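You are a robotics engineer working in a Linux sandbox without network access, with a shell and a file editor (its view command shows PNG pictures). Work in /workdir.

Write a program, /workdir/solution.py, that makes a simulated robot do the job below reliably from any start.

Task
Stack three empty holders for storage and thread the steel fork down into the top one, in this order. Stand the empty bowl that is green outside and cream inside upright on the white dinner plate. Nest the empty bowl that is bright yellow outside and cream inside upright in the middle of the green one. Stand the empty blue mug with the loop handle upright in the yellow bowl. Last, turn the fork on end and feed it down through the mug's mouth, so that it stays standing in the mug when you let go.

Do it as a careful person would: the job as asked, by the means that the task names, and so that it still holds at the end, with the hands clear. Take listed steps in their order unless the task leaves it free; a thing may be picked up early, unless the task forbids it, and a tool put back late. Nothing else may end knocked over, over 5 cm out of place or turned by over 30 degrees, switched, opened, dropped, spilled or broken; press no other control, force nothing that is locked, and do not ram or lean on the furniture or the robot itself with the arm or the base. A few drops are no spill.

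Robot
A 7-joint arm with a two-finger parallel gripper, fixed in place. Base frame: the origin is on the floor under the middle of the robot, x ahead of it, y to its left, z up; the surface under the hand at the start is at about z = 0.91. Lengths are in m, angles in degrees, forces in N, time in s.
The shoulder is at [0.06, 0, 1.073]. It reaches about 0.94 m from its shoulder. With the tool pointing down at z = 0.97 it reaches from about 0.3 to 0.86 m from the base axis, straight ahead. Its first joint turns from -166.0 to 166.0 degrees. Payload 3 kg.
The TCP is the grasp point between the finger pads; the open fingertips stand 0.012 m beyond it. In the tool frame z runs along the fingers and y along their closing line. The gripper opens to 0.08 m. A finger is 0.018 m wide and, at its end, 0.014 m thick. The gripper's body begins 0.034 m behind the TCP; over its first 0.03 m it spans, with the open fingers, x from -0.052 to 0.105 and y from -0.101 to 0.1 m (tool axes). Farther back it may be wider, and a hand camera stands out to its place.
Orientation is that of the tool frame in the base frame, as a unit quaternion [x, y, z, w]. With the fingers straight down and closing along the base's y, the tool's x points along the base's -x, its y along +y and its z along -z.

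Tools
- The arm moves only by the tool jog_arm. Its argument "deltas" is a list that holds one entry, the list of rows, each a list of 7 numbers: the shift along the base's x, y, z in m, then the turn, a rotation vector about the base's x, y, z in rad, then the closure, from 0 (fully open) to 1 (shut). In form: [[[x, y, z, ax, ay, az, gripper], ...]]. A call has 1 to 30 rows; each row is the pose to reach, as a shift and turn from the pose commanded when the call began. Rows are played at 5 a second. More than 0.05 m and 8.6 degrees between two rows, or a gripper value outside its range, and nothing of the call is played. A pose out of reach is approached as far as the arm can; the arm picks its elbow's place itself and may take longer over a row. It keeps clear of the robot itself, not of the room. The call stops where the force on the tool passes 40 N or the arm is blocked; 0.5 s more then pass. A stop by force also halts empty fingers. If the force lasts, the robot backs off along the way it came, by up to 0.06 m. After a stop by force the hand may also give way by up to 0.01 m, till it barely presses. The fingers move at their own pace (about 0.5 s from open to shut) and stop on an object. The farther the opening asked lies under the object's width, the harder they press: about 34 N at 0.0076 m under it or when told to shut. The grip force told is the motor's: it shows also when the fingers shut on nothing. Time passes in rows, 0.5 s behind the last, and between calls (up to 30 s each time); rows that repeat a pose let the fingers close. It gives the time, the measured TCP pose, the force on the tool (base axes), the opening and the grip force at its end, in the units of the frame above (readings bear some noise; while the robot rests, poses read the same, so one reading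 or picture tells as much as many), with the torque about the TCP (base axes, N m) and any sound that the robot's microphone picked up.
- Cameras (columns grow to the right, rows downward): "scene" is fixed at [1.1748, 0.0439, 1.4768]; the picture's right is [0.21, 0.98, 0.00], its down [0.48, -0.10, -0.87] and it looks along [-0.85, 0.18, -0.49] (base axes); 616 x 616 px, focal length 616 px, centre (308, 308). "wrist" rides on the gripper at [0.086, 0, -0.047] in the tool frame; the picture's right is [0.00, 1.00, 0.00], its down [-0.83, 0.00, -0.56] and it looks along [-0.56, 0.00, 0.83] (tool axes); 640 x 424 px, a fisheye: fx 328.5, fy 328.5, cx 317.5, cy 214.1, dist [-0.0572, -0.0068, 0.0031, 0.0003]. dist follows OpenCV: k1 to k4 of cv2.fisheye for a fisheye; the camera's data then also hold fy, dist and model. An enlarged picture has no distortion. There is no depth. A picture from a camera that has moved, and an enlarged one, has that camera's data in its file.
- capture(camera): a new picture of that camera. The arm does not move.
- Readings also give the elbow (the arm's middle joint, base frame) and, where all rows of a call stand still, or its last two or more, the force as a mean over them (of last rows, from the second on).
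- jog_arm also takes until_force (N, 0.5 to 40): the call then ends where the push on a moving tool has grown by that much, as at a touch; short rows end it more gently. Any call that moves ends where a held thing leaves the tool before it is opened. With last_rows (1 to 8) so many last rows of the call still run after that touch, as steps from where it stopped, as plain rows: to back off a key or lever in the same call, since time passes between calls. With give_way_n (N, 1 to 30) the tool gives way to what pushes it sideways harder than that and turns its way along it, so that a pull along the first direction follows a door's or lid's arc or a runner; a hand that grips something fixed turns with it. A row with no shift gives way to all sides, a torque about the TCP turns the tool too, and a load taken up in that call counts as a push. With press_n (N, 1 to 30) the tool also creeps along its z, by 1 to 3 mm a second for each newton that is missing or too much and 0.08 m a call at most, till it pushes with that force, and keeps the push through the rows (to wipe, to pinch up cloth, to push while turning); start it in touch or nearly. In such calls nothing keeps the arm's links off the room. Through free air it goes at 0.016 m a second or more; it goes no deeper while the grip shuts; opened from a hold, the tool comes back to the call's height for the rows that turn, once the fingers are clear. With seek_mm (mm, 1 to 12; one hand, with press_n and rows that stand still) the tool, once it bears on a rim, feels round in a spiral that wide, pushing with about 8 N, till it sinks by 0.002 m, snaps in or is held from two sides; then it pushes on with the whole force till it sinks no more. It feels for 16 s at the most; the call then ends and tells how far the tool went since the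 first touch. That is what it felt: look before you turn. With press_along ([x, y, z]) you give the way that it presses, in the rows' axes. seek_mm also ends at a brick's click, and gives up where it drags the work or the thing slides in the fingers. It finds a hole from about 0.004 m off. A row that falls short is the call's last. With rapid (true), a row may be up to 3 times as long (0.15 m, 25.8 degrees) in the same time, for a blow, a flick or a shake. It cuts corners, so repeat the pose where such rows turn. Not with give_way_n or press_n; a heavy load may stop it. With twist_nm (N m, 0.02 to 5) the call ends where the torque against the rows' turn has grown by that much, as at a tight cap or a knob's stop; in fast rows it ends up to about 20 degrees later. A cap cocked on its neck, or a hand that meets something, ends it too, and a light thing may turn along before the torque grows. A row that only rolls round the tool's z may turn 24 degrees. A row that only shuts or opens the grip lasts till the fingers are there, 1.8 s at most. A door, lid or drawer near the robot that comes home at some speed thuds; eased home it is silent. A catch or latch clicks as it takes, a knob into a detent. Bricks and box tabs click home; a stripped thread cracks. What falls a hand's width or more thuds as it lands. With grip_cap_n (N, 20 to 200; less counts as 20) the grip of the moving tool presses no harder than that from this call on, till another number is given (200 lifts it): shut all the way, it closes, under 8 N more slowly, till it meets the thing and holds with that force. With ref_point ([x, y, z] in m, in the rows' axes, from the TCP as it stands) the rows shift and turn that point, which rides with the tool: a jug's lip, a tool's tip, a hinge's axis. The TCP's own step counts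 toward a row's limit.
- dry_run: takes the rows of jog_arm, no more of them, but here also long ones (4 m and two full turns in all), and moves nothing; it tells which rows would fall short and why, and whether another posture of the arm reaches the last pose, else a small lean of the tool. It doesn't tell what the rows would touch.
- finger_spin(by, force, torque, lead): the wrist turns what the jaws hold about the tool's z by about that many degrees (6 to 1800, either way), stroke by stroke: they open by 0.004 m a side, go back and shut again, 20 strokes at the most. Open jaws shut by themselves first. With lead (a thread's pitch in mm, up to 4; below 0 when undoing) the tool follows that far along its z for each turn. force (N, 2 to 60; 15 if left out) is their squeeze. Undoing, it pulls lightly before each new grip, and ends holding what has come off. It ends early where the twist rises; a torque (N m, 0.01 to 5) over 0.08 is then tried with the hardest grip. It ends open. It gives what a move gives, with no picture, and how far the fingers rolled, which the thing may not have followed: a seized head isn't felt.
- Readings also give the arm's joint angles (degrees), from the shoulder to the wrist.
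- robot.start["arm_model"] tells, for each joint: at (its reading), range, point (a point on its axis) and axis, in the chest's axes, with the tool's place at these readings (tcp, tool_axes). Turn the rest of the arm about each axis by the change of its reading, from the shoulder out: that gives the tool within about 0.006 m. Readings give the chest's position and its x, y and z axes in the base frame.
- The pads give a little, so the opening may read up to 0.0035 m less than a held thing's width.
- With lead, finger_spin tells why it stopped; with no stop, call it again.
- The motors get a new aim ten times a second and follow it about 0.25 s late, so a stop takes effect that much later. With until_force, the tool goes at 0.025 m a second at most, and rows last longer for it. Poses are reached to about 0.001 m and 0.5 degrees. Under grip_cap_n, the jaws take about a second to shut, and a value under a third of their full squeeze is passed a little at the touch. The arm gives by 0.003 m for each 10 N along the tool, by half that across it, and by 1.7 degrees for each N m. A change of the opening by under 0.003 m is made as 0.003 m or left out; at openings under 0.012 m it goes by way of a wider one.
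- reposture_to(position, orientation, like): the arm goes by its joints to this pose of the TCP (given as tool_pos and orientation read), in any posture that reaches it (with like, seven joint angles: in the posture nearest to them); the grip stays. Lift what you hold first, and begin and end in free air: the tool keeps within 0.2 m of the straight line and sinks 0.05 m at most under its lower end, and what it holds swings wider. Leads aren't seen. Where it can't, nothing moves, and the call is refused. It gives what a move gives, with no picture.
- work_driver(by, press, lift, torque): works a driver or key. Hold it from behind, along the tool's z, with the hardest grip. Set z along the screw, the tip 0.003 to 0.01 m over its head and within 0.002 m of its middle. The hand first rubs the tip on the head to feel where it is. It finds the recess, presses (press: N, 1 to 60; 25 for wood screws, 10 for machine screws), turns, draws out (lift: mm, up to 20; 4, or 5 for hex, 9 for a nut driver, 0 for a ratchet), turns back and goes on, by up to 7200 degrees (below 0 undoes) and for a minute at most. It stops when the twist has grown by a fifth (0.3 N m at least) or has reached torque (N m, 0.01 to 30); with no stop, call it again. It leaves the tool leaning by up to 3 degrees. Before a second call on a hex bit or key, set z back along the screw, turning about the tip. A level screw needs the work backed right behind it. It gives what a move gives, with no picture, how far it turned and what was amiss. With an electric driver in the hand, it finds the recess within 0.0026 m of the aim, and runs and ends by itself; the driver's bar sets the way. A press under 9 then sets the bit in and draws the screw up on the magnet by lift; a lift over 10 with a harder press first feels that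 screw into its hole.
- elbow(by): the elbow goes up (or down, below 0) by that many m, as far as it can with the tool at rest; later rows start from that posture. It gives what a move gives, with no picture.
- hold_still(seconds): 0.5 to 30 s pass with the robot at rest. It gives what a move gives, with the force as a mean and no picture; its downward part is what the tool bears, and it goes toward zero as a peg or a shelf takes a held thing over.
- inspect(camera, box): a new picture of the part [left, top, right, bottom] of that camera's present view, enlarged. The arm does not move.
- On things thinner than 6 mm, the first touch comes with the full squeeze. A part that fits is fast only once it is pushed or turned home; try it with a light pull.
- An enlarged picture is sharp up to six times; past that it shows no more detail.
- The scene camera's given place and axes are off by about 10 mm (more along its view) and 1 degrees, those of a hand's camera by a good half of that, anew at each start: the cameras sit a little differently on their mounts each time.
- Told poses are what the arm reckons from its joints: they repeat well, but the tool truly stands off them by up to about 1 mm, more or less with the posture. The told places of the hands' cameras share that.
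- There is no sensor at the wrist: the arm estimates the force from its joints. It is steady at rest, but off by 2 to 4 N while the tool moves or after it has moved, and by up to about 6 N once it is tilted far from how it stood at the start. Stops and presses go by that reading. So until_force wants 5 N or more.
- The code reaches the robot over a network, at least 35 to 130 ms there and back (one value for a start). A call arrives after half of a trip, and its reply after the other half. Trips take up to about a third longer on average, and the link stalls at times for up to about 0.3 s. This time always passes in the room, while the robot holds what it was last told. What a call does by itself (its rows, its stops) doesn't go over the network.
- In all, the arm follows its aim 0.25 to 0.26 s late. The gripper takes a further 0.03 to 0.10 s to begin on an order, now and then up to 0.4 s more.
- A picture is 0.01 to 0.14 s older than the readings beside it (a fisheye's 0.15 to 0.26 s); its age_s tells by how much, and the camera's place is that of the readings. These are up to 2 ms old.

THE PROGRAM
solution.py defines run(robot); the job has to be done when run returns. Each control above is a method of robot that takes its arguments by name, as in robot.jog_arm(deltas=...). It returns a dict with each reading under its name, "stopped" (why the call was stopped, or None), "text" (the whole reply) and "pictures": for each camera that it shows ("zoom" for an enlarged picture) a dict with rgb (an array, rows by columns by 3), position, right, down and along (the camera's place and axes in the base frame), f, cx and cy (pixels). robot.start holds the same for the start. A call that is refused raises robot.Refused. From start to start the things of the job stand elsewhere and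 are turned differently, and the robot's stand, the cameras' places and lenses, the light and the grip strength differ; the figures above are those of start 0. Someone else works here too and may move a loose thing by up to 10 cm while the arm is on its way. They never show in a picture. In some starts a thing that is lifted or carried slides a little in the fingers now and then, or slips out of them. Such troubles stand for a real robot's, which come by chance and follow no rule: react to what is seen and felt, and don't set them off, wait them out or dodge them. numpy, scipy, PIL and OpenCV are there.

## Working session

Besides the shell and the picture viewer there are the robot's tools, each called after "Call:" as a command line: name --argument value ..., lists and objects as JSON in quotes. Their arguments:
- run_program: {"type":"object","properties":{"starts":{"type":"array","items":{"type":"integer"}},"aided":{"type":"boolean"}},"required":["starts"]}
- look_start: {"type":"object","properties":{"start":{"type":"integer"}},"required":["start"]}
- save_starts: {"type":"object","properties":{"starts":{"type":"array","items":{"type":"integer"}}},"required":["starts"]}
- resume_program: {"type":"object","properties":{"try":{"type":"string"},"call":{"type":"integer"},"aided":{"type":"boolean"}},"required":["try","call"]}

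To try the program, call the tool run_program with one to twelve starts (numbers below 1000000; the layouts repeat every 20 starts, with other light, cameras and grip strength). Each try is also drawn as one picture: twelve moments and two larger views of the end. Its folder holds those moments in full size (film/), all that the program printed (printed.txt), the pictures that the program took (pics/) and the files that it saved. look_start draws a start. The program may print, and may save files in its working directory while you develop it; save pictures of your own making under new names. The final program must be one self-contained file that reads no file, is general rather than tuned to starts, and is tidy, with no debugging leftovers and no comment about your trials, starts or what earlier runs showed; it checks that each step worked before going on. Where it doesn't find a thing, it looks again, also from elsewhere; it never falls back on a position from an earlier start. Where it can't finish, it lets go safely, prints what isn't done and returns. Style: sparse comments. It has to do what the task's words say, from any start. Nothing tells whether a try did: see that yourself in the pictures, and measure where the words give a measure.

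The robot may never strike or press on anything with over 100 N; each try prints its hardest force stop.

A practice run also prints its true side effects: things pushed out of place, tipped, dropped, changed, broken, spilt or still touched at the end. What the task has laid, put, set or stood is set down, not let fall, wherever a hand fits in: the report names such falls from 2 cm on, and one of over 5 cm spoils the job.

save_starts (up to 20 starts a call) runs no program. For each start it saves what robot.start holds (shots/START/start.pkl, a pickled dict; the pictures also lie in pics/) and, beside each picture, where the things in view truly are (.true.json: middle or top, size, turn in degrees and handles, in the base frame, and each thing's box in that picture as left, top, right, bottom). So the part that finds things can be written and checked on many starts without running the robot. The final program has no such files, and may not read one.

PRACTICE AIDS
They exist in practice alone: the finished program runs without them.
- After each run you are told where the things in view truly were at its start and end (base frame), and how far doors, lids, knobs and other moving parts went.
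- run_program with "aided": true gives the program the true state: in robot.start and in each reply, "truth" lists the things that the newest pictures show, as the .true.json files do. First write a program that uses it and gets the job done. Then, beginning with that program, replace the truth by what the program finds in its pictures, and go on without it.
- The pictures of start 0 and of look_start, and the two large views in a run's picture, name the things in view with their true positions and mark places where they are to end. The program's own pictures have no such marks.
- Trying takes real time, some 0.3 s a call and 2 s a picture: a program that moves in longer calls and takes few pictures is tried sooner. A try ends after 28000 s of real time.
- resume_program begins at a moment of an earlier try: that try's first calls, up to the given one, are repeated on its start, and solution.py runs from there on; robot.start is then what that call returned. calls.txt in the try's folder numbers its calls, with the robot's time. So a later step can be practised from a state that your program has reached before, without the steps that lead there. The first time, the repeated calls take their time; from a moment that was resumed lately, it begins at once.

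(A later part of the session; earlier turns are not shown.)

```bash
cd /workdir; cat dev/p2_rim.py dev/p3_fork.py
```

```text
Edges = namedtuple("Edges", "angles pixels normals")
RIM_ANGLES = np.arange(0, 360, 3.0)


def rim_edges(view, name, centre, normal, reach):
    """Edge pixels within reach (m) of a rim's outline, and the share of the rim that is in sight."""
    radius = SHAPES[name].seam
    points = circle(centre, normal, radius, RIM_ANGLES)
    pixels = view.pixels(points)
    along = unit(view.pixels(circle(centre, normal, radius, RIM_ANGLES + 0.5)) - pixels)
    across = along[:, ::-1] * [1, -1]
    across *= np.sign(((view.pixels(points + 0.01 * (points - centre)) - pixels) * across).sum(1))[:, None]
    span = np.maximum(reach * view.focal[0] / np.linalg.norm(points - view.position, axis=1), 2.5)
    steps = np.arange(-np.ceil(span.max()) - 3, np.ceil(span.max()) + 3.1, 0.5)
    lines = pixels[:, None] + steps[:, None] * across[:, None]
    values = sum(view.read(view.rising[name], lines + k * along[:, None]) for k in range(-2, 3)) / 5
    rise = np.zeros_like(values)
    rise[:, 3:-3] = (values[:, 6:] + values[:, 5:-1] - values[:, 1:-5] - values[:, :-6]) / 2
    if name != "plate":
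        rise[:, 6:] *= 1 - view.read(view.tint[name], lines)[:, :-6]
    rise[(np.abs(steps) > span[:, None]) | (view.read(view.sight, lines) < 0.99)] = 0
    seen = view.read(view.sight, pixels) > 0.99
    rows, k = np.arange(len(rise)), rise.argmax(1).clip(1, len(steps) - 2)
    before, peak, after = rise[rows, k - 1], rise[rows, k], rise[rows, k + 1]
    shift = steps[k] + 0.25 * (after - before) / np.maximum(2 * peak - before - after, 1e-6)
    good = seen & (peak > 0.012) & (before > 0) & (after > 0)
    return Edges(RIM_ANGLES[good], (pixels + shift[:, None] * across)[good], across[good]), seen.mean()


def misfit(view, name, centre, normal, edges):
    pixels = view.pixels(circle(centre, normal, SHAPES[name].seam, edges.angles))
    return ((pixels - edges.pixels) * edges.normals).sum(1)


Rim = namedtuple("Rim", "centre normal support edges")


def fit_rim(view, name, centre, normal=UP, free=False, reaches=(0.014, 0.006, 0.003, 0.0015)):
    """Fit a rim to the picture: sideways only, or with its height and tilt free too."""
    def placed(x):
        if not free:
            return centre + np.r_[x, 0], normal
        return centre + x[:3], unit(normal + np.r_[x[3:], 0] / SHAPES[name].seam)

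    x = np.zeros(5 if free else 2)
    for reach in reaches:
        edges, in_sight = rim_edges(view, name, *placed(x), reach)
        if len(edges.angles) < 15:
            return None
        x = least_squares(lambda x: np.r_[misfit(view, name, *placed(x), edges), 30 * x], x,
                          loss="cauchy", f_scale=max(0.7, 200 * reach), x_scale=0.001).x
    tolerance = max(1.2, 0.0007 * view.focal[0] / np.linalg.norm(centre - view.position))
    close = np.abs(misfit(view, name, *placed(x), edges)) < tolerance
    support = close.sum() / len(RIM_ANGLES) / max(in_sight, 0.4)
    return Rim(*placed(x), support, Edges(*(part[close] for part in edges)))


def ring_peaks(view, name, around, half, count=3):
    """Places in a level square where edges of the thing's colour form a ring of its size."""
    radius = SHAPES[name].seam
    cell = float(np.clip(1.4 * abs(view.position[2] - around[2]) / view.focal[0], 0.001, 0.0025))
    points = grid(around, half + radius + 0.01, cell, around[2])
    flat, seen = view.sample(view.rising[name], points)
    seen = cv2.erode(seen.astype(np.uint8), np.ones((7, 7)))
    flat = cv2.GaussianBlur(flat, (0, 0), 1.2)
    dx, dy = cv2.Sobel(flat, -1, 0, 1) / 8, cv2.Sobel(flat, -1, 1, 0) / 8
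    size = np.hypot(dx, dy) + 1e-9
    strength = ramp(size, 0.002, 0.012) * seen
    slack = disc(round(0.003 / cell))
    m = round(radius / cell) + 1
    inner = points[m:-m, m:-m]
    n, votes, chances = len(inner), 0, 0
    for x, y, _ in heading(np.arange(0, 360, 7.5)):
        i, j = m + round(x * radius / cell), m + round(y * radius / cell)
        part = np.s_[i:i + n, j:j + n]
        votes += cv2.dilate(strength[part] * ramp((dx[part] * x + dy[part] * y) / size[part], 0.85, 0.96), slack)
        chances += seen[part]
    score = cv2.GaussianBlur((votes / np.maximum(chances, 28) * within_reach(inner)).astype(np.float32), (0, 0), 1.5)
    peaks = []
    while len(peaks) < count and score.max() > 0.25:
        peaks.append(inner[np.unravel_index(score.argmax(), score.shape)])
        score[np.linalg.norm(inner - peaks[-1], axis=2) < 0.015] = 0
    return peaks


def looks_right(view, name, rim):
    """A pale inside, and for a vessel its own colour along the rim."""
    inside = np.vstack([circle(rim.centre, rim.normal, k * SHAPES[name].seam, RIM_ANGLES) for k in (0.85, 0.6, 0.3)])
    vivid, seen = view.sample(view.vivid, inside)
    if not seen.any() or np.percentile(vivid[seen], 70) > 0.18:
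        return False
    if name == "plate":
        return rim.support > 0.6
    lines = rim.edges.pixels[:, None] + np.array([-4.0, 0, 1, 2, 3])[:, None] * rim.edges.normals[:, None]
    hues = {other: view.read(hue, lines) for other, hue in view.hue.items()}
    gains = {other: np.percentile(h[:, 1:].max(1) - np.maximum(h[:, 0], 0), 75) for other, h in hues.items()}
    return gains.pop(name) - max(0, *gains.values()) > {"green": 0.045, "yellow": 0.11, "mug": 0.13}[name]


def find_rim(view, name, around, half):
    """The rim of a thing near the given point and about level with it, or None."""
    fits = [fit_rim(view, name, peak, free=True, reaches=(0.008, 0.004, 0.002, 0.0015))
            for peak in ring_peaks(view, name, around, half)]
    fits = [rim for rim in fits if rim and rim.support > 0.5 and len(rim.edges.angles) >= 30
            and abs(rim.centre[2] - around[2]) < 0.025 and tilt(rim.normal) < 25 and looks_right(view, name, rim)]
    if not fits:
        return None
    rim = max(fits, key=lambda rim: rim.support * len(rim.edges.angles))
    ray = rim.centre - view.position
    distance = np.linalg.norm(ray)
    if abs(rim.centre[2] - around[2]) < 0.004 + 0.02 * distance and tilt(rim.normal) < 2 + 8 * distance:
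        level = fit_rim(view, name, view.position + ray * (around[2] - view.position[2]) / ray[2], reaches=(0.005, 0.003))
        return rim._replace(centre=level.centre, normal=UP) if level else rim
    return rim


def middle_of(view, name):
    """Where to search a whole view for a thing that stands on the counter, and how widely."""
    return np.r_[(view.position + 0.35 * view.axes[:, 2])[:2], COUNTER + height(name)], 0.4


def solid(name, rim, margin=0.002):
    """Points all over the outside of a thing."""
    return np.vstack([circle(rim.centre - depth * rim.normal, rim.normal, radius + margin, RIM_ANGLES[::3])
                      for radius, depth in SHAPES[name].profile])


def wall_match(view, name, rim):
    """The share of a vessel's outer wall that has its colour, and the pixels that agree less those that don't."""
    wall = np.zeros(view.rgb.shape[:2], np.uint8)
    mouth = circle(rim.centre, rim.normal, SHAPES[name].seam, RIM_ANGLES[::3])
    for points, value in ((solid(name, rim, 0), 255), (mouth, 0)):
        corners = cv2.convexHull((16 * view.pixels(points).clip(-999, 1999)).astype(np.int32))
        cv2.fillConvexPoly(wall, corners, value, cv2.LINE_AA, 4)
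    area = wall * view.sight / 255
    agree = float((area * view.tint[name]).sum(dtype=float))
    return agree / (area.sum() + 1), 2 * agree - area.sum(dtype=float)


def handle_side(views, rim):
    """The level direction in which the mug's handle points."""
    sides = heading(np.arange(0, 360, 4.0))
    loop = np.array([(0.052, 0.016), (0.063, 0.019), (0.071, 0.03), (0.073, 0.042), (0.068, 0.056)])
    points = rim.centre + (sides[:, None] * loop[:, :1] - UP * loop[:, 1:]) @ tipping(rim.normal).T
    blue, looks = 0.2, 0.5
    for view in views:
        tint, seen = view.without(solid("mug", rim)).sample(view.tint["mug"], points)
        blue, looks = blue + tint * seen, looks + seen
    scores = (blue / looks).mean(1)
    return sides[sum(np.roll(scores, k) for k in (-1, 0, 1)).argmax()]


def calibrate(sightings):
    """The hand camera's error on its mount, from rims that it saw from several sides."""
    names = sorted({name for _, name, _ in sightings})
    start = np.array([np.median([rim.centre for _, n, rim in sightings if n == name], 0) for name in names])
    start[:, 2] = [COUNTER + height(name) for name in names]

    def errors(x):
        centres = dict(zip(names, start + np.pad(x[6:].reshape(-1, 2), ((0, 0), (0, 1)))))
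        for view in {view for view, _, _ in sightings}:
            view.correct(x[:6])
        parts = [misfit(view, name, centres[name], UP, rim.edges) for view, name, rim in sightings]
        return np.concatenate(parts + [x[:3] / 0.006, x[3:6] / 0.012])

    x = np.zeros(6 + 2 * len(names))
    for scale in (3.0, 0.7):
        x = least_squares(errors, x, loss="cauchy", f_scale=scale, x_scale=0.001).x
    return x[:6]


# The fork as it lies: distance from its middle towards the tines, half width, height
FORK = np.array([(-0.0975, 0.0020, 0.0020), (-0.094, 0.0048, 0.0022), (-0.088, 0.0053, 0.0025), (-0.060, 0.0050, 0.0045),
                 (-0.040, 0.0045, 0.0060), (-0.020, 0.0035, 0.0085), (0.000, 0.0025, 0.0115), (0.012, 0.0021, 0.0130),
                 (0.020, 0.0040, 0.0120), (0.030, 0.0085, 0.0090), (0.040, 0.0113, 0.0050), (0.050, 0.0123, 0.0025),
                 (0.060, 0.0123, 0.0035), (0.075, 0.0117, 0.0085), (0.0975, 0.0107, 0.0205)])
TIP = np.array([FORK[-1, 0], 0.0, FORK[-1, 2]])
Placing = namedtuple("Placing", "origin axes score")


def fork_edge(along):
    return np.column_stack([np.interp(along, FORK[:, 0], FORK[:, k]) for k in range(3)])


FORK_SIDE = fork_edge(np.r_[-0.0975, -0.096, np.arange(-0.094, 0.01, 0.004), np.arange(0.012, 0.098, 0.002)])
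OUTLINE = np.vstack([FORK_SIDE[::-1], FORK_SIDE * [1, -1, 1]])


def best_outline(view, origins, axes, outline=OUTLINE, least=0.4):
    """Of these places for the fork, the one whose outline runs best along edges of the picture."""
    pixels = view.pixels(origins[:, None] + np.einsum("nij,kj->nki", axes, outline))
    tx, ty = np.moveaxis(unit(np.gradient(pixels, axis=1)), -1, 0)
    gx, gy = (view.read(part, pixels) for part in view.slope)
    edge = np.maximum(np.abs(gx * ty - gy * tx) - np.abs(gx * tx + gy * ty), 0)
    scores = mean_seen(edge / (edge + 0.02), view.read(view.sight, pixels) > 0.99, least)
    k = scores.argmax()
    return Placing(origins[k], axes[k], scores[k])


def fit_fork(view, fork, pivot, stages):
    """Refine a fork's place; a stage lists the shifts along and turns about its own axes to try."""
    for stage in stages:
        moves = combinations(*(np.arange(-half, half + step / 2, step) for half, step in stage))
        axes = fork.axes @ Rotation.from_rotvec(moves[:, 3:], degrees=True).as_matrix()
        fork = best_outline(view, fork.origin + (pivot + moves[:, :3]) @ fork.axes.T - axes @ pivot, axes)
    return fork


def fit_lying_fork(view, fork):
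    fixed = (0, 1)
    stages = [((0.018, 0.003), (0.008, 0.001), fixed, fixed, fixed, (6, 1.0)),
              ((0.003, 0.0005), (0.001, 0.0003), fixed, fixed, fixed, (1, 0.25))]
    flipped = Placing(fork.origin, fork.axes * [-1, -1, 1], 0)
    return max((fit_fork(view, f, np.zeros(3), stages) for f in (fork, flipped)), key=lambda f: f.score)


def fork_candidates(views, around, half, count=4):
    """Places on the counter where a grey strip of the fork's size has bare ground all round it."""
    cell = 0.002
    points = grid(around, half + 0.14, cell, COUNTER + 0.007)
    steel = marked = weight = 0
    for view in views:
        busy, seen = view.sample(view.busy, points)
        coloured = ramp(view.sample(view.vivid, points)[0], 0.2, 0.3)
        share = (seen / ((points - view.position) ** 2).sum(-1) ** 2).astype(np.float32)
        steel += share * cv2.dilate(busy, disc(2)) * (1 - cv2.dilate(coloured, disc(2)))
        marked += share * np.maximum(busy, coloured)
        weight += share
    steel, marked = steel / (weight + 1e-6), marked / (weight + 1e-6)
    usable = (steel > 0.4) & (cv2.blur(marked, (25, 25)) < 0.55) & within_reach(points)
    centres = points[70:-70:2, 70:-70:2][usable[70:-70:2, 70:-70:2]]
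    if not len(centres):
        return []
    shaft, head = np.arange(-0.09, 0.03, 0.012), np.arange(0.04, 0.095, 0.012)
    flank = np.vstack([combinations(shaft[:-1], [0.014, 0.021]), combinations(head, [0.024])])
    ends = combinations([-0.125, -0.115, 0.115, 0.125], [-0.004, 0, 0.004])

    def cover(image, part, turned):
        spots = (centres[:, None, :2] + part @ turned[:2, :2].T - points[0, 0, :2]) / cell
        return View.read(image, spots[..., ::-1]).mean(1)

    turns = Rotation.from_rotvec(np.arange(0, 360, 4)[:, None] * UP, degrees=True).as_matrix()
    scores = np.array([np.minimum(cover(steel, combinations(shaft, [0]), t),
                                  cover(steel, combinations(head, [-0.009, 0, 0.009]), t))
                       - cover(marked, flank, t) - cover(marked, flank * [1, -1], t) - cover(marked, ends, t)
                       for t in turns])
    found = []
    while len(found) < count and scores.max() > 0.2:
        i, j = np.unravel_index(scores.argmax(), scores.shape)
        found.append(Placing(np.r_[centres[j, :2], COUNTER], turns[i], scores[i, j]))
        scores[:, np.linalg.norm(centres - centres[j], axis=1) < 0.05] = 0
    return found


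def find_fork(view, around, half):
    fits = [fit_lying_fork(view, fork) for fork in fork_candidates([view], around, half)]
    return max((fork for fork in fits if fork.score > 0.58), key=lambda fork: fork.score, default=None)


def likeliest_fork(views):
    def worth(fork):
        nearest = sorted(views, key=lambda view: np.linalg.norm(view.position - fork.origin))
        return np.mean([fit_lying_fork(view, fork).score for view in nearest[:3]]) + 0.3 * fork.score

    return max(fork_candidates(views, np.zeros(3), 0.9, count=10), key=worth, default=None)
```

```bash
cd /workdir; cat dev/p4_arm.py dev/dbg.py
```

```text
DOWN = np.diag([-1.0, 1.0, -1.0])
HAND = np.vstack([combinations([-0.03, 0.03], np.linspace(-0.101, 0.101, 9), [-0.034, -0.07]),
                  combinations([-0.052], [-0.02, 0.02], [-0.055, -0.09]),
                  combinations([0.075, 0.095, 0.112], [-0.015, 0.015], [-0.035, -0.07]),
                  *(circle(-back * UP, UP, 0.06, np.arange(0, 360, 45.0)) for back in (0.12, 0.17))])


def axes_of(poses):
    angles = (poses[..., 3:] * [-1, 1, 1]).reshape(-1, 3)
    return (DOWN @ Rotation.from_euler("ZYX", angles, degrees=True).as_matrix()).reshape(*poses.shape[:-1], 3, 3)


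def angles_of(axes, near):
    """Yaw, pitch and roll of these tool axes, with the yaw nearest to the given one."""
    yaw, pitch, roll = Rotation.from_matrix(DOWN @ axes).as_euler("ZYX", degrees=True) * [-1, 1, 1]
    return np.array([near + wrap(yaw - near), pitch, roll])


def pose_with(point, place, angles):
    """The pose with these angles that brings a point of the tool frame to a place."""
    pose = np.r_[place, angles]
    return shifted(pose, -axes_of(pose) @ point)


def shifted(poses, shift):
    return np.concatenate([poses[..., :3] + shift, poses[..., 3:]], -1)


def drawn_back(poses, distance):
    return shifted(poses, -distance * axes_of(poses)[..., 2])


def at_height(poses, z):
    return shifted(poses, (z - poses[..., 2:3]) * UP)


def between(a, b, share):
    """A pose part of the way from a to b, on an arc round the robot."""
    def blend(p, q):
        return p + (q - p) * share
    poses = a + (b - a) * np.asarray(share)[..., None]
    radius = blend(np.hypot(a[..., 0], a[..., 1]), np.hypot(b[..., 0], b[..., 1]))
    poses[..., :2] = radius[..., None] * heading(blend(bearing(a), bearing(b)))[..., :2]
    return poses


class Arm:
    def __init__(self, robot):
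        self.robot, self.closure = robot, 0.0
        model, chest = robot.start["arm_model"], np.array(robot.start["chest position"])
        self.zero, self.limits = np.radians(model["at"]), np.array(model["range"], float)
        self.limits[3, 0] = 30  # the elbow is straight well before its stop
        self.pivots, self.shafts = np.array(model["point"]) + chest, unit(np.array(model["axis"], float))
        self.tool = np.array(model["tcp"]) + chest, np.array(model["tool_axes"]).T
        joints = robot.start["joint angles"]
        self.note(robot.start, joints[0] + joints[2] - joints[6])

    def note(self, reply, yaw):
        self.position = np.array(reply["tool_pos"], float)
        self.axes = Rotation.from_quat(reply["orientation"]).as_matrix()
        self.pose = np.r_[self.position, angles_of(self.axes, yaw)]
        self.joints = np.radians(reply["joint angles"])
        self.width, self.stopped = reply["gripper_width"], reply.get("stopped")

    def play(self, poses, **options):
        turns = Rotation.from_matrix(axes_of(poses) @ self.axes.T).as_rotvec()
        rows = np.column_stack([poses[:, :3] - self.position, turns, np.full(len(poses), self.closure)])
        self.note(self.robot.jog_arm(deltas=[rows.tolist()], **options), (self.pose[3] + poses[-1, 3]) / 2)

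    def move(self, *goals, step=0.03, touch=None):
        """Go through the goals, easing in and out of each; tell whether the last was reached."""
        legs, start = [], self.pose
        for goal in goals:
            fine = between(start, goal, np.linspace(0, 1, 21))
            length = np.linalg.norm(np.diff(fine[:, :3], axis=0), axis=1).max() * 20
            count = int(max(length / step, np.abs(goal - start)[3:].sum() / 5.4)) + 1
            share = np.arange(1, count + 1) / count
            legs.append(between(start, goal, share if touch else share * share * (3 - 2 * share)))
            start = goal
        path = np.vstack(legs + [start])
        for part in np.array_split(path, -(-len(path) // 30)):
            self.play(part, **({"until_force": touch} if touch else {}))
            if self.stopped or np.linalg.norm(self.position - part[-1, :3]) > 0.006:
                return False
            if np.abs(self.pose - part[-1])[3:].max() > 2.5:
                return False
        return True

    def go(self, *goals, **options):
        if not self.move(*goals, **options):
            raise Trouble(self.stopped or "the arm fell short")

    def grip(self, closure):
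        self.closure = closure
        self.play(np.array([self.pose] * 4))

    def to_base(self, points):
        return self.position + points @ self.axes.T

    def to_tool(self, points):
        return (points - self.position) @ self.axes

    def fingers(self):
        tip = combinations([-0.012, 0.012], self.width / 2 + np.array([-0.001, 0.018]), [0.013])
        root = combinations([-0.014, 0.014], self.width / 2 + np.array([0.0, 0.032]), [-0.036])
        return [self.to_base(np.vstack([tip, root]) * [1, side, 1]) for side in (-1, 1)]

    def forward(self, joints):
        """Tool positions, tool axes and Jacobians for rows of joint angles."""
        axes, origin = np.tile(np.eye(3), (len(joints), 1, 1)), np.zeros((len(joints), 3))
        shafts, pivots = [], []
        for shaft, pivot, angle in zip(self.shafts, self.pivots, (joints - self.zero).T):
            shafts.append(axes @ shaft)
            pivots.append(axes @ pivot + origin)
            axes = axes @ Rotation.from_rotvec(np.outer(angle, shaft)).as_matrix()
            origin = pivots[-1] - axes @ pivot
        position, shafts = axes @ self.tool[0] + origin, np.stack(shafts, 1)
        swings = np.cross(shafts, position[:, None] - np.stack(pivots, 1))
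        return position, axes @ self.tool[1], np.concatenate([swings, shafts], 2).transpose(0, 2, 1)

    def strain(self, *legs):
        """For rows of routes, a cost for nearing the joints' limits; 1 or more is out of range."""
        joints, start, worst = np.tile(self.joints, (len(legs[0]), 1)), self.pose, 0
        for goals in legs:
            for share in (*np.linspace(0, 1, 15)[1:], 1.0, 1.0):
                poses = between(start, goals, share)
                position, axes, jacobian = self.forward(joints)
                turns = Rotation.from_matrix(axes_of(poses) @ axes.transpose(0, 2, 1)).as_rotvec()
                error = np.column_stack([poses[:, :3] - position, turns])
                square = jacobian @ jacobian.transpose(0, 2, 1) + 1e-4 * np.eye(6)
                joints = joints + np.einsum("nij,ni->nj", jacobian, np.linalg.solve(square, error[..., None])[..., 0])
                margins = np.minimum(np.degrees(joints) - self.limits[:, 0], self.limits[:, 1] - np.degrees(joints))
                worst = np.maximum(worst, (np.maximum(1 - margins / 25, 0) ** 2).sum(1))
            worst = np.maximum(worst, 200 * np.linalg.norm(error[:, :3], axis=1))
            start = goals
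        return worst




# ---------------------------------------------------------------- development only
import pickle as _pk, time as _tm, traceback as _tb
_LOG = []; _T = {}; _J = []
def _truth(reply):
    T = reply.get('truth')
    if not T: return
    for t in T:
        if 'centre' not in t: continue
        n = {'dinner plate': 'plate'}.get(t['name'], t['name'])
        if n == 'cereal bowl':
            if 'green' not in _T: n = 'green'
            elif 'yellow' not in _T: n = 'yellow'
            else:
                both = [u for u in T if u['name'] == 'cereal bowl']
                if len(both) == 2: n = 'green' if t is both[0] else 'yellow'
                else: n = min(('green', 'yellow'), key=lambda k: np.linalg.norm(np.array(_T[k]['centre']) - t['centre']))
        _T[n] = t
def _rim(n):
    t = _T[n]; c = np.array(t['centre'], float)
    if n == 'mug': c -= 0.0187 * heading(t['yaw'])
    if n != 'fork': c[2] += height(n) / 2
    return c
class _Robot:
    def __init__(s, r):
        s.r = r; s.start = r.start; s.Refused = r.Refused; s.t = 0; s.n = 0; _truth(r.start)
    def __getattr__(s, name):
        def call(**kw):
            o = getattr(s.r, name)(**kw); s.t = o.get('t', s.t); s.n += 1
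            if name == 'capture':
                old = {k: np.array(v['centre']) for k, v in _T.items()}; _truth(o); j = _J[0]
                for k in old:
                    d = np.array(_T[k]['centre']) - old[k]
                    if np.linalg.norm(d) > 0.004 and k != j.held: print(f'      ~ {k} moved {np.round(d, 3)} tilt {_T[k]["tilt"]}')
                pic = dict(list(o['pictures'].values())[0])
                _LOG.append(dict(n=s.n, pic=pic, truth=dict(_T), pose=j.arm.pose, w=j.arm.width, held=j.held, hold=None if j.hold is None else tuple(j.hold[:2]), mount=j.mount,
                                 rims={k: (v.centre, v.normal) for k, v in j.rims.items()}, handle=j.handle, by=[f.name for f in _tb.extract_stack()[-6:-1]]))
            if o.get('stopped') and not ('as much as was asked' in o['stopped'] and kw['deltas'][0][0][2] > -0.0031 and kw['deltas'][0][-1][2] < -0.009): print(f'      ! call {s.n} stop {o["stopped"][:90]} at {o["tool_pos"]} F {o["contact_force"]} w {o["gripper_width"]}')
            return o
        return call
def _state(j, names):
    out = ''
    for n in names:
        if n == 'fork':
            f = j.fork
            if j.held == 'fork': f = Placing(j.arm.to_base(j.hold.origin), j.arm.axes @ j.hold.axes, j.hold.score)
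            if f is None: out += ' fork None'; continue
            out += f' fork sc {f.score:.2f}'
            if j.held == 'fork': out += f' hold {np.round(j.hold.origin * 1000)} ang {np.degrees(np.arctan2(j.hold.axes[2, 0], j.hold.axes[0, 0])):.1f}'
            if n in _T:
                p = f.origin + OUTLINE @ f.axes.T
                out += f' e {np.round(((p.min(0) + p.max(0)) / 2 - _T[n]["centre"]) * 1000)} yaw {wrap(bearing(f.axes[:, 0]) - _T[n]["yaw"]):.0f} tilt {tilt(f.axes[:, 2]):.0f}/{_T[n]["tilt"]}'
        elif n in j.rims:
            r = j.rims[n]; out += f' {n} sup {r.support:.2f} n {len(r.edges.angles)} tilt {tilt(r.normal):.0f}'
            if n in _T:
                out += f'/{_T[n]["tilt"]} e {np.round((r.centre - _rim(n)) * 1000)}'
                if n == 'mug': out += f' h {wrap(bearing(j.handle) - _T[n]["yaw"]):.0f}'
        else: out += f' {n} None'
        out += ' |'
    return out
def _trace(name, names):
    f = getattr(Job, name)
    def g(j, *a, **k):
        try: o = f(j, *a, **k)
        except Exception as e:
            print(f'{j.robot.n:3d} {j.robot.t:6.1f} {name} raised {e!r}'); raise
        shown = round(o, 3) if isinstance(o, float) else (o[0].tolist(), round(o[1], 2)) if isinstance(o, tuple) else ''
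        print(f'{j.robot.n:3d} {j.robot.t:6.1f} {name} {shown} w {j.arm.width} yaw {j.arm.pose[3] - bearing(j.arm.pose):.0f}', _state(j, names(j, *a))); return o
    setattr(Job, name, g)
_trace('survey', lambda j: ['plate', 'green', 'yellow', 'mug', 'fork'])
for _n in ('seek', 'pick', 'place'): _trace(_n, lambda j, n, *a: [n])
_trace('aim', lambda j, o, *a: [j.held, o])
for _n in ('seek_fork', 'pick_fork', 'fetch_fork', 'check_fork', 'stand_fork'): _trace(_n, lambda j, *a: ['fork'])
for _n in ('plan_fork', 'put_back'): _trace(_n, lambda j, *a: [])
_init = Job.__init__
def _i(j, r): _J.append(j); _init(j, r)
Job.__init__ = _i
_run = run
def run(robot):
    import io, contextlib
    buf = io.StringIO()
    try:
        with contextlib.redirect_stdout(buf): _run(_Robot(robot))
    finally:
        open('trace.txt', 'w').write(buf.getvalue())
        print('; '.join(l[:70] for l in buf.getvalue().splitlines() if l[:1].isalpha()))
        _pk.dump(_LOG, open('log.pkl', 'wb')); print('cpu', round(_tm.process_time()))
```

```bash
cd /workdir; cat dev/p5_job.py
```

```text
SAFE = 1.09  # a hand at this height passes over the dishes
CARRY = 1.04  # and so does the foot of a carried thing at this one
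EYE, GAZE = np.array([0.086, 0.0, -0.047]), np.array([-0.44, 0.0, 0.9])
YAWS = np.arange(-105, 196, 15.0)
AJAR, SHUT = 0.55, 1.0
MUG_DEPTH = 0.087
FORK_LEAN = 20.0

# Grips on the fork: camera towards the tines (1) or the handle (-1), pitch, roll, place along it
STANDING_GRIPS = np.array([(1, 30, 0, -0.058), (1, 25, 0, -0.064)])
FETCHING_GRIPS = np.vstack([combinations([1, -1], [0, 15, 28], [0], [-0.05, -0.025, 0]),
                            combinations([1, -1], [0, 15], [-11, 11], [-0.005])])


def raised(poses):
    """The poses themselves if they are high enough to travel to, else ones over them within easy reach."""
    radius = np.hypot(poses[..., :1], poses[..., 1:2])
    high = np.concatenate([poses[..., :2] * np.minimum(0.7 / radius, 1), poses[..., 2:]], -1)
    return np.where(poses[..., 2:3] < SAFE - 0.002, at_height(high, SAFE), poses)


def carried(poses, points=HAND):
    return poses[..., None, :3] + points @ np.swapaxes(axes_of(poses), -1, -2)


def rim_grasp(name, rim, yaw, side):
    shape, tipped = SHAPES[name], tipping(rim.normal)
    axes = tipped @ axes_of(np.array([0, 0, 0, yaw, 0, side * shape.lean]))
    place = rim.centre + side * shape.wall * tipped @ heading(yaw + 90) + shape.bite * axes[:, 2]
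    return np.r_[place, angles_of(axes, yaw)]


def levelled(hold, centre, yaw):
    """The pose that holds a rim level at this centre."""
    x, y, z = hold.normal
    return pose_with(hold.centre, centre, [yaw, *np.degrees([np.arcsin(x), np.arctan2(-y, -z)])])


def fork_grasp(fork, grip):
    """The pose at which the open fingers straddle the fork and touch the counter."""
    side, pitch, roll, along = grip
    place = fork.origin + along * fork.axes[:, 0]
    middle = bearing(place) + 45
    pose = np.r_[place, middle + wrap(bearing(-side * fork.axes[:, 0]) - middle), pitch, roll]
    tips = combinations([-0.009, 0.009], [-0.027, 0.027], [0.012]) @ axes_of(pose).T
    return at_height(pose, COUNTER - tips[:, 2].min())


class Job:
    def __init__(self, robot):
        self.robot, self.arm = robot, Arm(robot)
        self.mount, self.views = np.zeros(6), []
        self.rims, self.handle, self.fork = {}, heading(0), None
        self.vacated, self.done = [], []
        self.held = self.hold = self.taken_at = None

    # Looking

    def look(self):
        picture = self.robot.capture(camera="wrist")["pictures"]["wrist"]
        return View(picture, self.mount, self.arm.fingers())

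    def travel(self, pose, step=0.03):
        arm = self.arm
        route = [raised(arm.pose)] if arm.pose[2] < SAFE - 0.005 else []
        arm.go(*route, raised(pose), step=step)
        if pose[2] < SAFE - 0.002:
            arm.go(pose, touch=10)

    def peer(self, aim, distance, yaw, pitch=0.0):
        """Look at a place from the nearest convenient stand to the given one."""
        options = combinations(bearing(aim) + YAWS, [pitch, 0, -15])
        poses = np.array([pose_with(EYE + distance * GAZE, aim, [*option, 0]) for option in options])
        poses[:, 2] = np.maximum(poses[:, 2], SAFE)
        cost = 3 * self.arm.strain(poses) + np.abs(options - [yaw, pitch]).sum(1) / 120 + self.crowding(carried(poses))
        self.travel(poses[cost.argmin()])
        return self.look()

    def sweep(self, low, high):
        """Views of the counter between two bearings, out from the near side and back from the far one."""
        bearings = np.linspace(high, low, int((high - low) / 40) + 2)
        stands = [(b, 35 * (-1) ** (k + 1), 0) for k, b in enumerate(bearings)] + [(b, 165, 15) for b in bearings[::-1]]
        return [self.peer(0.62 * heading(b) + COUNTER * UP, 0.45, b + turn, pitch) for b, turn, pitch in stands]

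    def survey(self):
        scene = View(self.robot.start["pictures"]["scene"])
        spots = [place for name in STEPS if (place := spot(scene, name)) is not None]
        spread = bearing(np.array(spots)) if len(spots) == len(STEPS) else np.array([-40, 70])
        self.take_stock(self.sweep(spread.min() - 5, spread.max() + 15))

    def take_stock(self, views):
        for _ in range(2):
            sightings = [(view, name, rim) for view in views for name in SHAPES
                         if (rim := find_rim(view, name, *middle_of(view, name)))]
            if sightings:
                self.mount = calibrate(sightings)
        for name in SHAPES:
            rims = [rim for _, seen, rim in sightings if seen == name]
            if rims:
                self.rims[name] = max(rims, key=lambda rim: sum(
                    other.support * (apart(other.centre, rim.centre) < 0.02) for other in rims) + rim.support)
        if "mug" in self.rims:
            self.handle = handle_side(views, self.rims["mug"])
        self.views = [view.without(*(self.body(name) for name in self.rims)) for view in views]
        self.fork = likeliest_fork(self.views)

    def body(self, name):
        rim = self.rims[name]
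        points = solid(name, rim)
        if name == "mug":
            loop = combinations([0.04, 0.08], [-0.01, 0.01], [-0.075, -0.012])
            points = np.vstack([points, rim.centre + loop @ [self.handle, np.cross(UP, self.handle), rim.normal]])
        return points

    def levels(self, name):
        """The heights at which a thing's rim may be."""
        lowest = COUNTER + height(name)
        return [lowest, lowest + 0.016, self.stacked(name)] if name in STEPS else [lowest]

    def stacked(self, name):
        return self.stacked(STEPS[name].onto) + STEPS[name].rise if name in STEPS else COUNTER + height(name)

    def notice(self, view, name, around, half):
        """Find a vessel or the plate in a view, and remember where it is."""
        rims = [rim for z in self.levels(name) if (rim := find_rim(view, name, np.r_[around[:2], z], half))]
        if rims:
            self.rims[name] = max(rims, key=lambda rim: rim.support * len(rim.edges.angles) * (1 - tilt(rim.normal) / 50))
        return bool(rims)

    def seek(self, name):
        """Look for a vessel or the plate where it last was, then from other sides, then everywhere."""
        if name in self.rims:
            aim = self.rims[name].centre
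            for distance, turn in ((0.26, 0), (0.36, 80), (0.36, -80)):
                view = self.peer(aim, distance, self.arm.pose[3] + turn, 10)
                if self.notice(view, name, aim, 0.6 * distance):
                    return view
        for view in self.sweep(-70, 100):
            if self.notice(view, name, *middle_of(view, name)):
                return view
        raise Lost(f"the {TITLES[name]} can't be found standing upright")

    def seek_fork(self):
        for attempt in range(5):
            if self.fork is None or attempt == 3:
                self.fork = likeliest_fork(self.sweep(-70, 100)) or self.fork
            if self.fork is not None:
                turn = (0, 80, -80)[attempt % 3]
                view = self.peer(self.fork.origin, 0.3 + 0.03 * (attempt % 3), self.arm.pose[3] + turn, 20)
                if fork := find_fork(view, self.fork.origin, 0.2):
                    self.fork = fork
                    return
        raise Lost("the fork can't be found on the counter")

    # Room

    def crowding(self, points, *ignored):
        """For clouds of points, a cost for coming near the things of the job or any other clutter."""
        posts = [(rim.centre, SHAPES[name].profile[0][0]) for name, rim in self.rims.items() if name not in ignored]
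        if "mug" in self.rims and "mug" not in ignored:
            posts.append((self.rims["mug"].centre + 0.055 * self.handle - 0.012 * UP, 0.023))
        risk = np.zeros(points.shape[:-1])
        for top, radius in posts:
            gap = np.maximum(apart(points, top) - radius, points[..., 2] - top[2])
            risk = np.maximum(risk, 2 * ramp(gap, 0.025, -0.005) ** 2)
        marks, looks = 0, 0.4
        for view in self.views:
            clutter, seen = view.sample(view.clutter, points - 0.01 * UP)
            marks, looks = marks + clutter * seen, looks + seen
        risk += ramp(marks / looks, 0.45, 0.8) * ramp(points[..., 2], SAFE, SAFE - 0.04)
        return risk.max(-1) + 0.1 * risk.sum(-1)

    def easiest(self, poses, hovers, extra):
        """The index of the pose that is best reached by way of its hover, and that pose's cost."""
        swing = np.abs(poses[:, 3] - self.arm.pose[3]) / 900
        cost = self.arm.strain(raised(hovers), hovers, poses) + swing + extra
        return cost.argmin(), cost.min()

    # Bowls and mug

    def stands(self, name):
        rim, step = self.rims[name], STEPS[name]
        return (step.onto in self.rims and apart(rim.centre, self.rims[step.onto].centre) < step.slack
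                and abs(rim.centre[2] - self.stacked(name)) < 0.012 and tilt(rim.normal) < 9)

    def pick(self, name):
        arm, rim = self.arm, self.rims[name]
        options = combinations(bearing(rim.centre) + YAWS, [-1, 1])
        poses = np.array([rim_grasp(name, rim, *option) for option in options])
        extra = self.crowding(carried(poses), name)
        if name == "mug":
            extra += 3 * ramp(unit(poses[:, :3] - rim.centre) @ self.handle, 0.2, 0.7)
        k, _ = self.easiest(poses, at_height(poses, max(SAFE, rim.centre[2] + 0.1)), extra)
        arm.closure = AJAR
        self.travel(at_height(poses[k], max(SAFE, rim.centre[2] + 0.1)))
        for gap in (0.04, 0.0):
            seen = find_rim(self.look(), name, self.rims[name].centre, 0.02)
            if not seen:
                raise Trouble(f"the {TITLES[name]} is no longer where it was")
            self.rims[name] = seen
            grasp = rim_grasp(name, seen, *options[k])
            arm.go(*([] if gap else [drawn_back(grasp, 0.03)]), drawn_back(grasp, gap), touch=9)
        self.close_on(name, 0.0015, 0.012)
        rim, axes = self.rims[name], axes_of(grasp)
        self.hold = rim._replace(centre=(rim.centre - grasp[:3]) @ axes, normal=rim.normal @ axes)
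        self.vacated.append(np.r_[rim.centre[:2], COUNTER])

    def close_on(self, name, thinnest, thickest):
        self.arm.grip(SHUT)
        if not thinnest < self.arm.width < thickest:
            raise Trouble(f"the fingers missed the {TITLES[name]}")
        self.held, self.taken_at = name, self.arm.pose

    def follow(self, handle):
        """Move what is known of the held vessel along with the hand."""
        arm = self.arm
        self.rims[self.held] = self.hold._replace(centre=arm.to_base(self.hold.centre), normal=arm.axes @ self.hold.normal)
        if self.held == "mug":
            self.handle = heading(arm.pose[3] + handle)

    def check_hold(self, view):
        """See how the vessel sits in the fingers now."""
        arm, name = self.arm, self.held
        if arm.width < 0.0015:
            raise Trouble(f"the {TITLES[name]} slipped out")

    def place(self, name):
        arm, onto = self.arm, STEPS[name].onto
        handle = bearing(self.handle) - arm.pose[3]

        def seated(yaw):
            # The mug's handle would rest on the bowl's rim, so the mug stands a little to one side.
            aside = -0.005 * heading(yaw + handle) if name == "mug" else 0
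            return levelled(self.hold, np.r_[self.rims[onto].centre[:2], self.stacked(name)] + aside, yaw)

        high = max(CARRY + height(name) + arm.pose[2] - self.rims[name].centre[2], SAFE)
        arm.go(at_height(arm.pose, high), step=0.015)
        yaws = bearing(self.rims[onto].centre) + YAWS
        poses = np.array([seated(yaw) for yaw in yaws])
        yaw = yaws[self.easiest(poses, at_height(poses, high), self.crowding(carried(poses), name, onto))[0]]
        for _ in range(4):
            arm.go(at_height(seated(yaw), high), step=0.02)
            if self.aim(onto, handle, 0.14) > 0.02:
                continue
            arm.go(at_height(seated(yaw), high))
            if arm.move(shifted(seated(yaw), 0.03 * UP), touch=7) and self.aim(onto, handle, 0.02) < 0.01:
                arm.go(shifted(seated(yaw), 0.025 * UP), touch=7)
                arm.move(shifted(seated(yaw), -0.012 * UP), step=0.003, touch=6)
                self.follow(handle)
                if arm.stopped and arm.width > 0.0015 and abs(arm.pose[2] - seated(yaw)[2]) < 0.009:
                    return self.let_go()
            arm.go(at_height(arm.pose, high), step=0.015)
        raise Trouble(f"the {TITLES[name]} would not seat")

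    def aim(self, onto, handle, half):
        """Look at the held vessel and at what it goes onto; tell how far that has moved."""
        view, before = self.look(), self.rims[onto].centre
        self.check_hold(view)
        self.follow(handle)
        rim = find_rim(view.without(self.body(self.held)), onto, before, half)
        if not rim:
            return np.inf
        self.rims[onto] = rim
        return apart(rim.centre, before)

    def let_go(self):
        arm = self.arm
        self.held = None
        if arm.closure > 0.75:
            arm.grip(0.75)
        if arm.pose[2] < SAFE + 0.05:
            arm.move(drawn_back(arm.pose, 0.04), step=0.015)
        if arm.pose[2] < SAFE:
            arm.move(at_height(arm.pose, min(SAFE, arm.pose[2] + 0.05)))

    def put_back(self):
        """Set down whatever is still held where it came from, and clear the hand."""
        arm = self.arm
        if self.held and arm.width > 0.0015:
            above = shifted(self.taken_at, 0.03 * UP)
            top = max(arm.pose[2], SAFE) + 0.03
            if arm.move(at_height(arm.pose, top), at_height(raised(above), top), step=0.02):
                arm.move(above, touch=6) and arm.move(shifted(self.taken_at, -0.01 * UP), step=0.003, touch=6)
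            if self.held in STEPS:
                self.follow(0)
        self.let_go()

    # Fork

    def plan_fork(self, grips):
        poses = np.array([fork_grasp(self.fork, grip) for grip in grips])
        hovers = shifted(poses, 0.07 * UP)
        k, cost = self.easiest(poses, hovers, self.crowding(carried(poses)) + np.abs(grips[:, 2]) / 40)
        return grips[k], cost

    def pick_fork(self, grip):
        arm = self.arm
        arm.closure = 0.6
        self.travel(shifted(fork_grasp(self.fork, grip), 0.07 * UP))
        fork = fit_lying_fork(self.look(), self.fork)
        if fork.score < 0.55 or fork.axes[:, 0] @ self.fork.axes[:, 0] < 0.9:
            raise Trouble("the fork is no longer where it was")
        self.fork, grasp = fork, fork_grasp(fork, grip)
        arm.go(shifted(grasp, 0.03 * UP), shifted(grasp, 0.008 * UP), touch=9)
        arm.move(shifted(grasp, -0.008 * UP), step=0.002, touch=6)
        arm.go(shifted(arm.pose, 0.001 * UP))
        self.close_on("fork", 0.002, 0.014)
        origin = arm.to_tool(fork.origin)
        self.hold = Placing(origin * [1, 0, 1], arm.axes.T @ fork.axes, fork.score)
        arm.go(shifted(arm.pose, 0.07 * UP), step=0.015)

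    def fetch_fork(self):
        """Lay the fork where the hand can take it the right way round."""
        arm, (grip, _) = self.arm, self.plan_fork(FETCHING_GRIPS)
        self.pick_fork(grip)
        ends = self.vacated + [self.fork.origin]
        places = [(a + b) / 2 for i, a in enumerate(ends) for b in ends[i:]]
        turns = Rotation.from_rotvec(np.arange(0, 360, 20)[:, None] * UP, degrees=True).as_matrix()
        forks = [Placing(place, turn, 0) for place in places for turn in turns]
        poses, later = (np.array([fork_grasp(fork, g) for fork in forks]) for g in (grip, STANDING_GRIPS[0]))
        lying = np.array([fork.origin + OUTLINE[::6] @ fork.axes.T + 0.02 * UP for fork in forks])
        extra = (self.crowding(lying) + self.crowding(carried(poses)) + self.crowding(carried(later))
                 + arm.strain(raised(later), later) + apart(poses, arm.pose))
        k, _ = self.easiest(poses, shifted(poses, 0.07 * UP), extra)
        self.fork = forks[k]
        self.travel(shifted(poses[k], 0.012 * UP), step=0.02)
        arm.move(shifted(poses[k], -0.008 * UP), step=0.002, touch=5)
        self.let_go()

    def check_fork(self):
        """See how the fork sits in the fingers now."""
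        arm, fixed = self.arm, (0, 1)
        if arm.width < 0.002:
            raise Trouble("the fork slipped out")
        fork = Placing(arm.to_base(self.hold.origin), arm.axes @ self.hold.axes, 0)
        stages = [((0.02, 0.002), (0.002, 0.001), fixed, fixed, (30, 2), (2, 1)),
                  ((0.002, 0.0005), (0.001, 0.0005), (0.002, 0.001), fixed, (2, 0.5), (1, 0.5))]
        fork = fit_fork(self.look(), fork, (arm.position - fork.origin) @ fork.axes * [1, 0, 0] + 0.005 * UP, stages)
        if fork.score > 0.5:
            self.hold = Placing(arm.to_tool(fork.origin), arm.axes.T @ fork.axes, fork.score)

    def fork_pose(self, yaw, depth):
        """The pose that has the fork on end, leaning away from the hand, with its tip this deep in the mug."""
        mug, along = self.rims["mug"], self.hold.axes[:, 0]
        tip = mug.centre - depth * mug.normal - np.interp(depth, [0, MUG_DEPTH], [0.01, 0.02]) * heading(yaw)
        pitch = np.degrees(np.arctan2(along[2], along[0])) - 90 + FORK_LEAN
        return pose_with(self.hold.origin + self.hold.axes @ TIP, tip, [yaw, pitch, 0])

    def stand_fork(self):
        arm = self.arm
        self.check_fork()
        yaws = bearing(self.rims["mug"].centre) + YAWS
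        poses, hovers = (np.array([self.fork_pose(yaw, depth) for yaw in yaws]) for depth in (MUG_DEPTH, -0.025))
        extra = self.crowding(carried(poses)) + 0.15 * (1 - heading(yaws) @ self.handle)
        yaw = yaws[self.easiest(poses, hovers, extra)[0]]
        over = self.fork_pose(yaw, -0.025)
        arm.go(raised(arm.pose), at_height(raised(arm.pose), over[2]), step=0.02)
        arm.go(over, step=0.02)
        self.check_fork()
        arm.go(self.fork_pose(yaw, -0.015))
        arm.go(self.fork_pose(yaw, 0), self.fork_pose(yaw, MUG_DEPTH - 0.015), touch=6)
        arm.move(self.fork_pose(yaw, MUG_DEPTH + 0.003), step=0.002, touch=5)
        self.held = None
        arm.grip(0.75)
        arm.move(drawn_back(arm.pose, 0.08), step=0.015)

    # The job

    def stack(self, name):
        for _ in range(6):
            view = self.seek(name)
            if name == "mug":
                self.handle = handle_side([view], self.rims[name])
            if self.stands(name):
                return self.done.append(name)
            try:
                self.pick(name)
                self.place(name)
            except Trouble as trouble:
                print(f"Trying again: {trouble}")
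                self.put_back()
        raise Lost(f"the {TITLES[name]} could not be set in place")

    def thread(self):
        for _ in range(6):
            self.seek_fork()
            try:
                grip, cost = self.plan_fork(STANDING_GRIPS)
                if cost > 0.9:
                    self.fetch_fork()
                    continue
                self.pick_fork(grip)
                self.stand_fork()
                self.peer(self.rims["mug"].centre + 0.03 * UP, 0.28, self.arm.pose[3], 10)
                return self.done.append("fork")
            except Trouble as trouble:
                print(f"Trying again: {trouble}")
                self.put_back()
        raise Lost("the fork could not be stood in the mug")


def run(robot):
    job = Job(robot)
    try:
        job.survey()
        if "plate" not in job.rims:
            job.seek("plate")
        for name in STEPS:
            job.stack(name)
        job.thread()
    except (Lost, Trouble, robot.Refused) as reason:
        job.put_back()
        left = [TITLES[name] for name in (*STEPS, "fork") if name not in job.done]
        print(f"Not done: {', '.join(left)} ({reason})")
```

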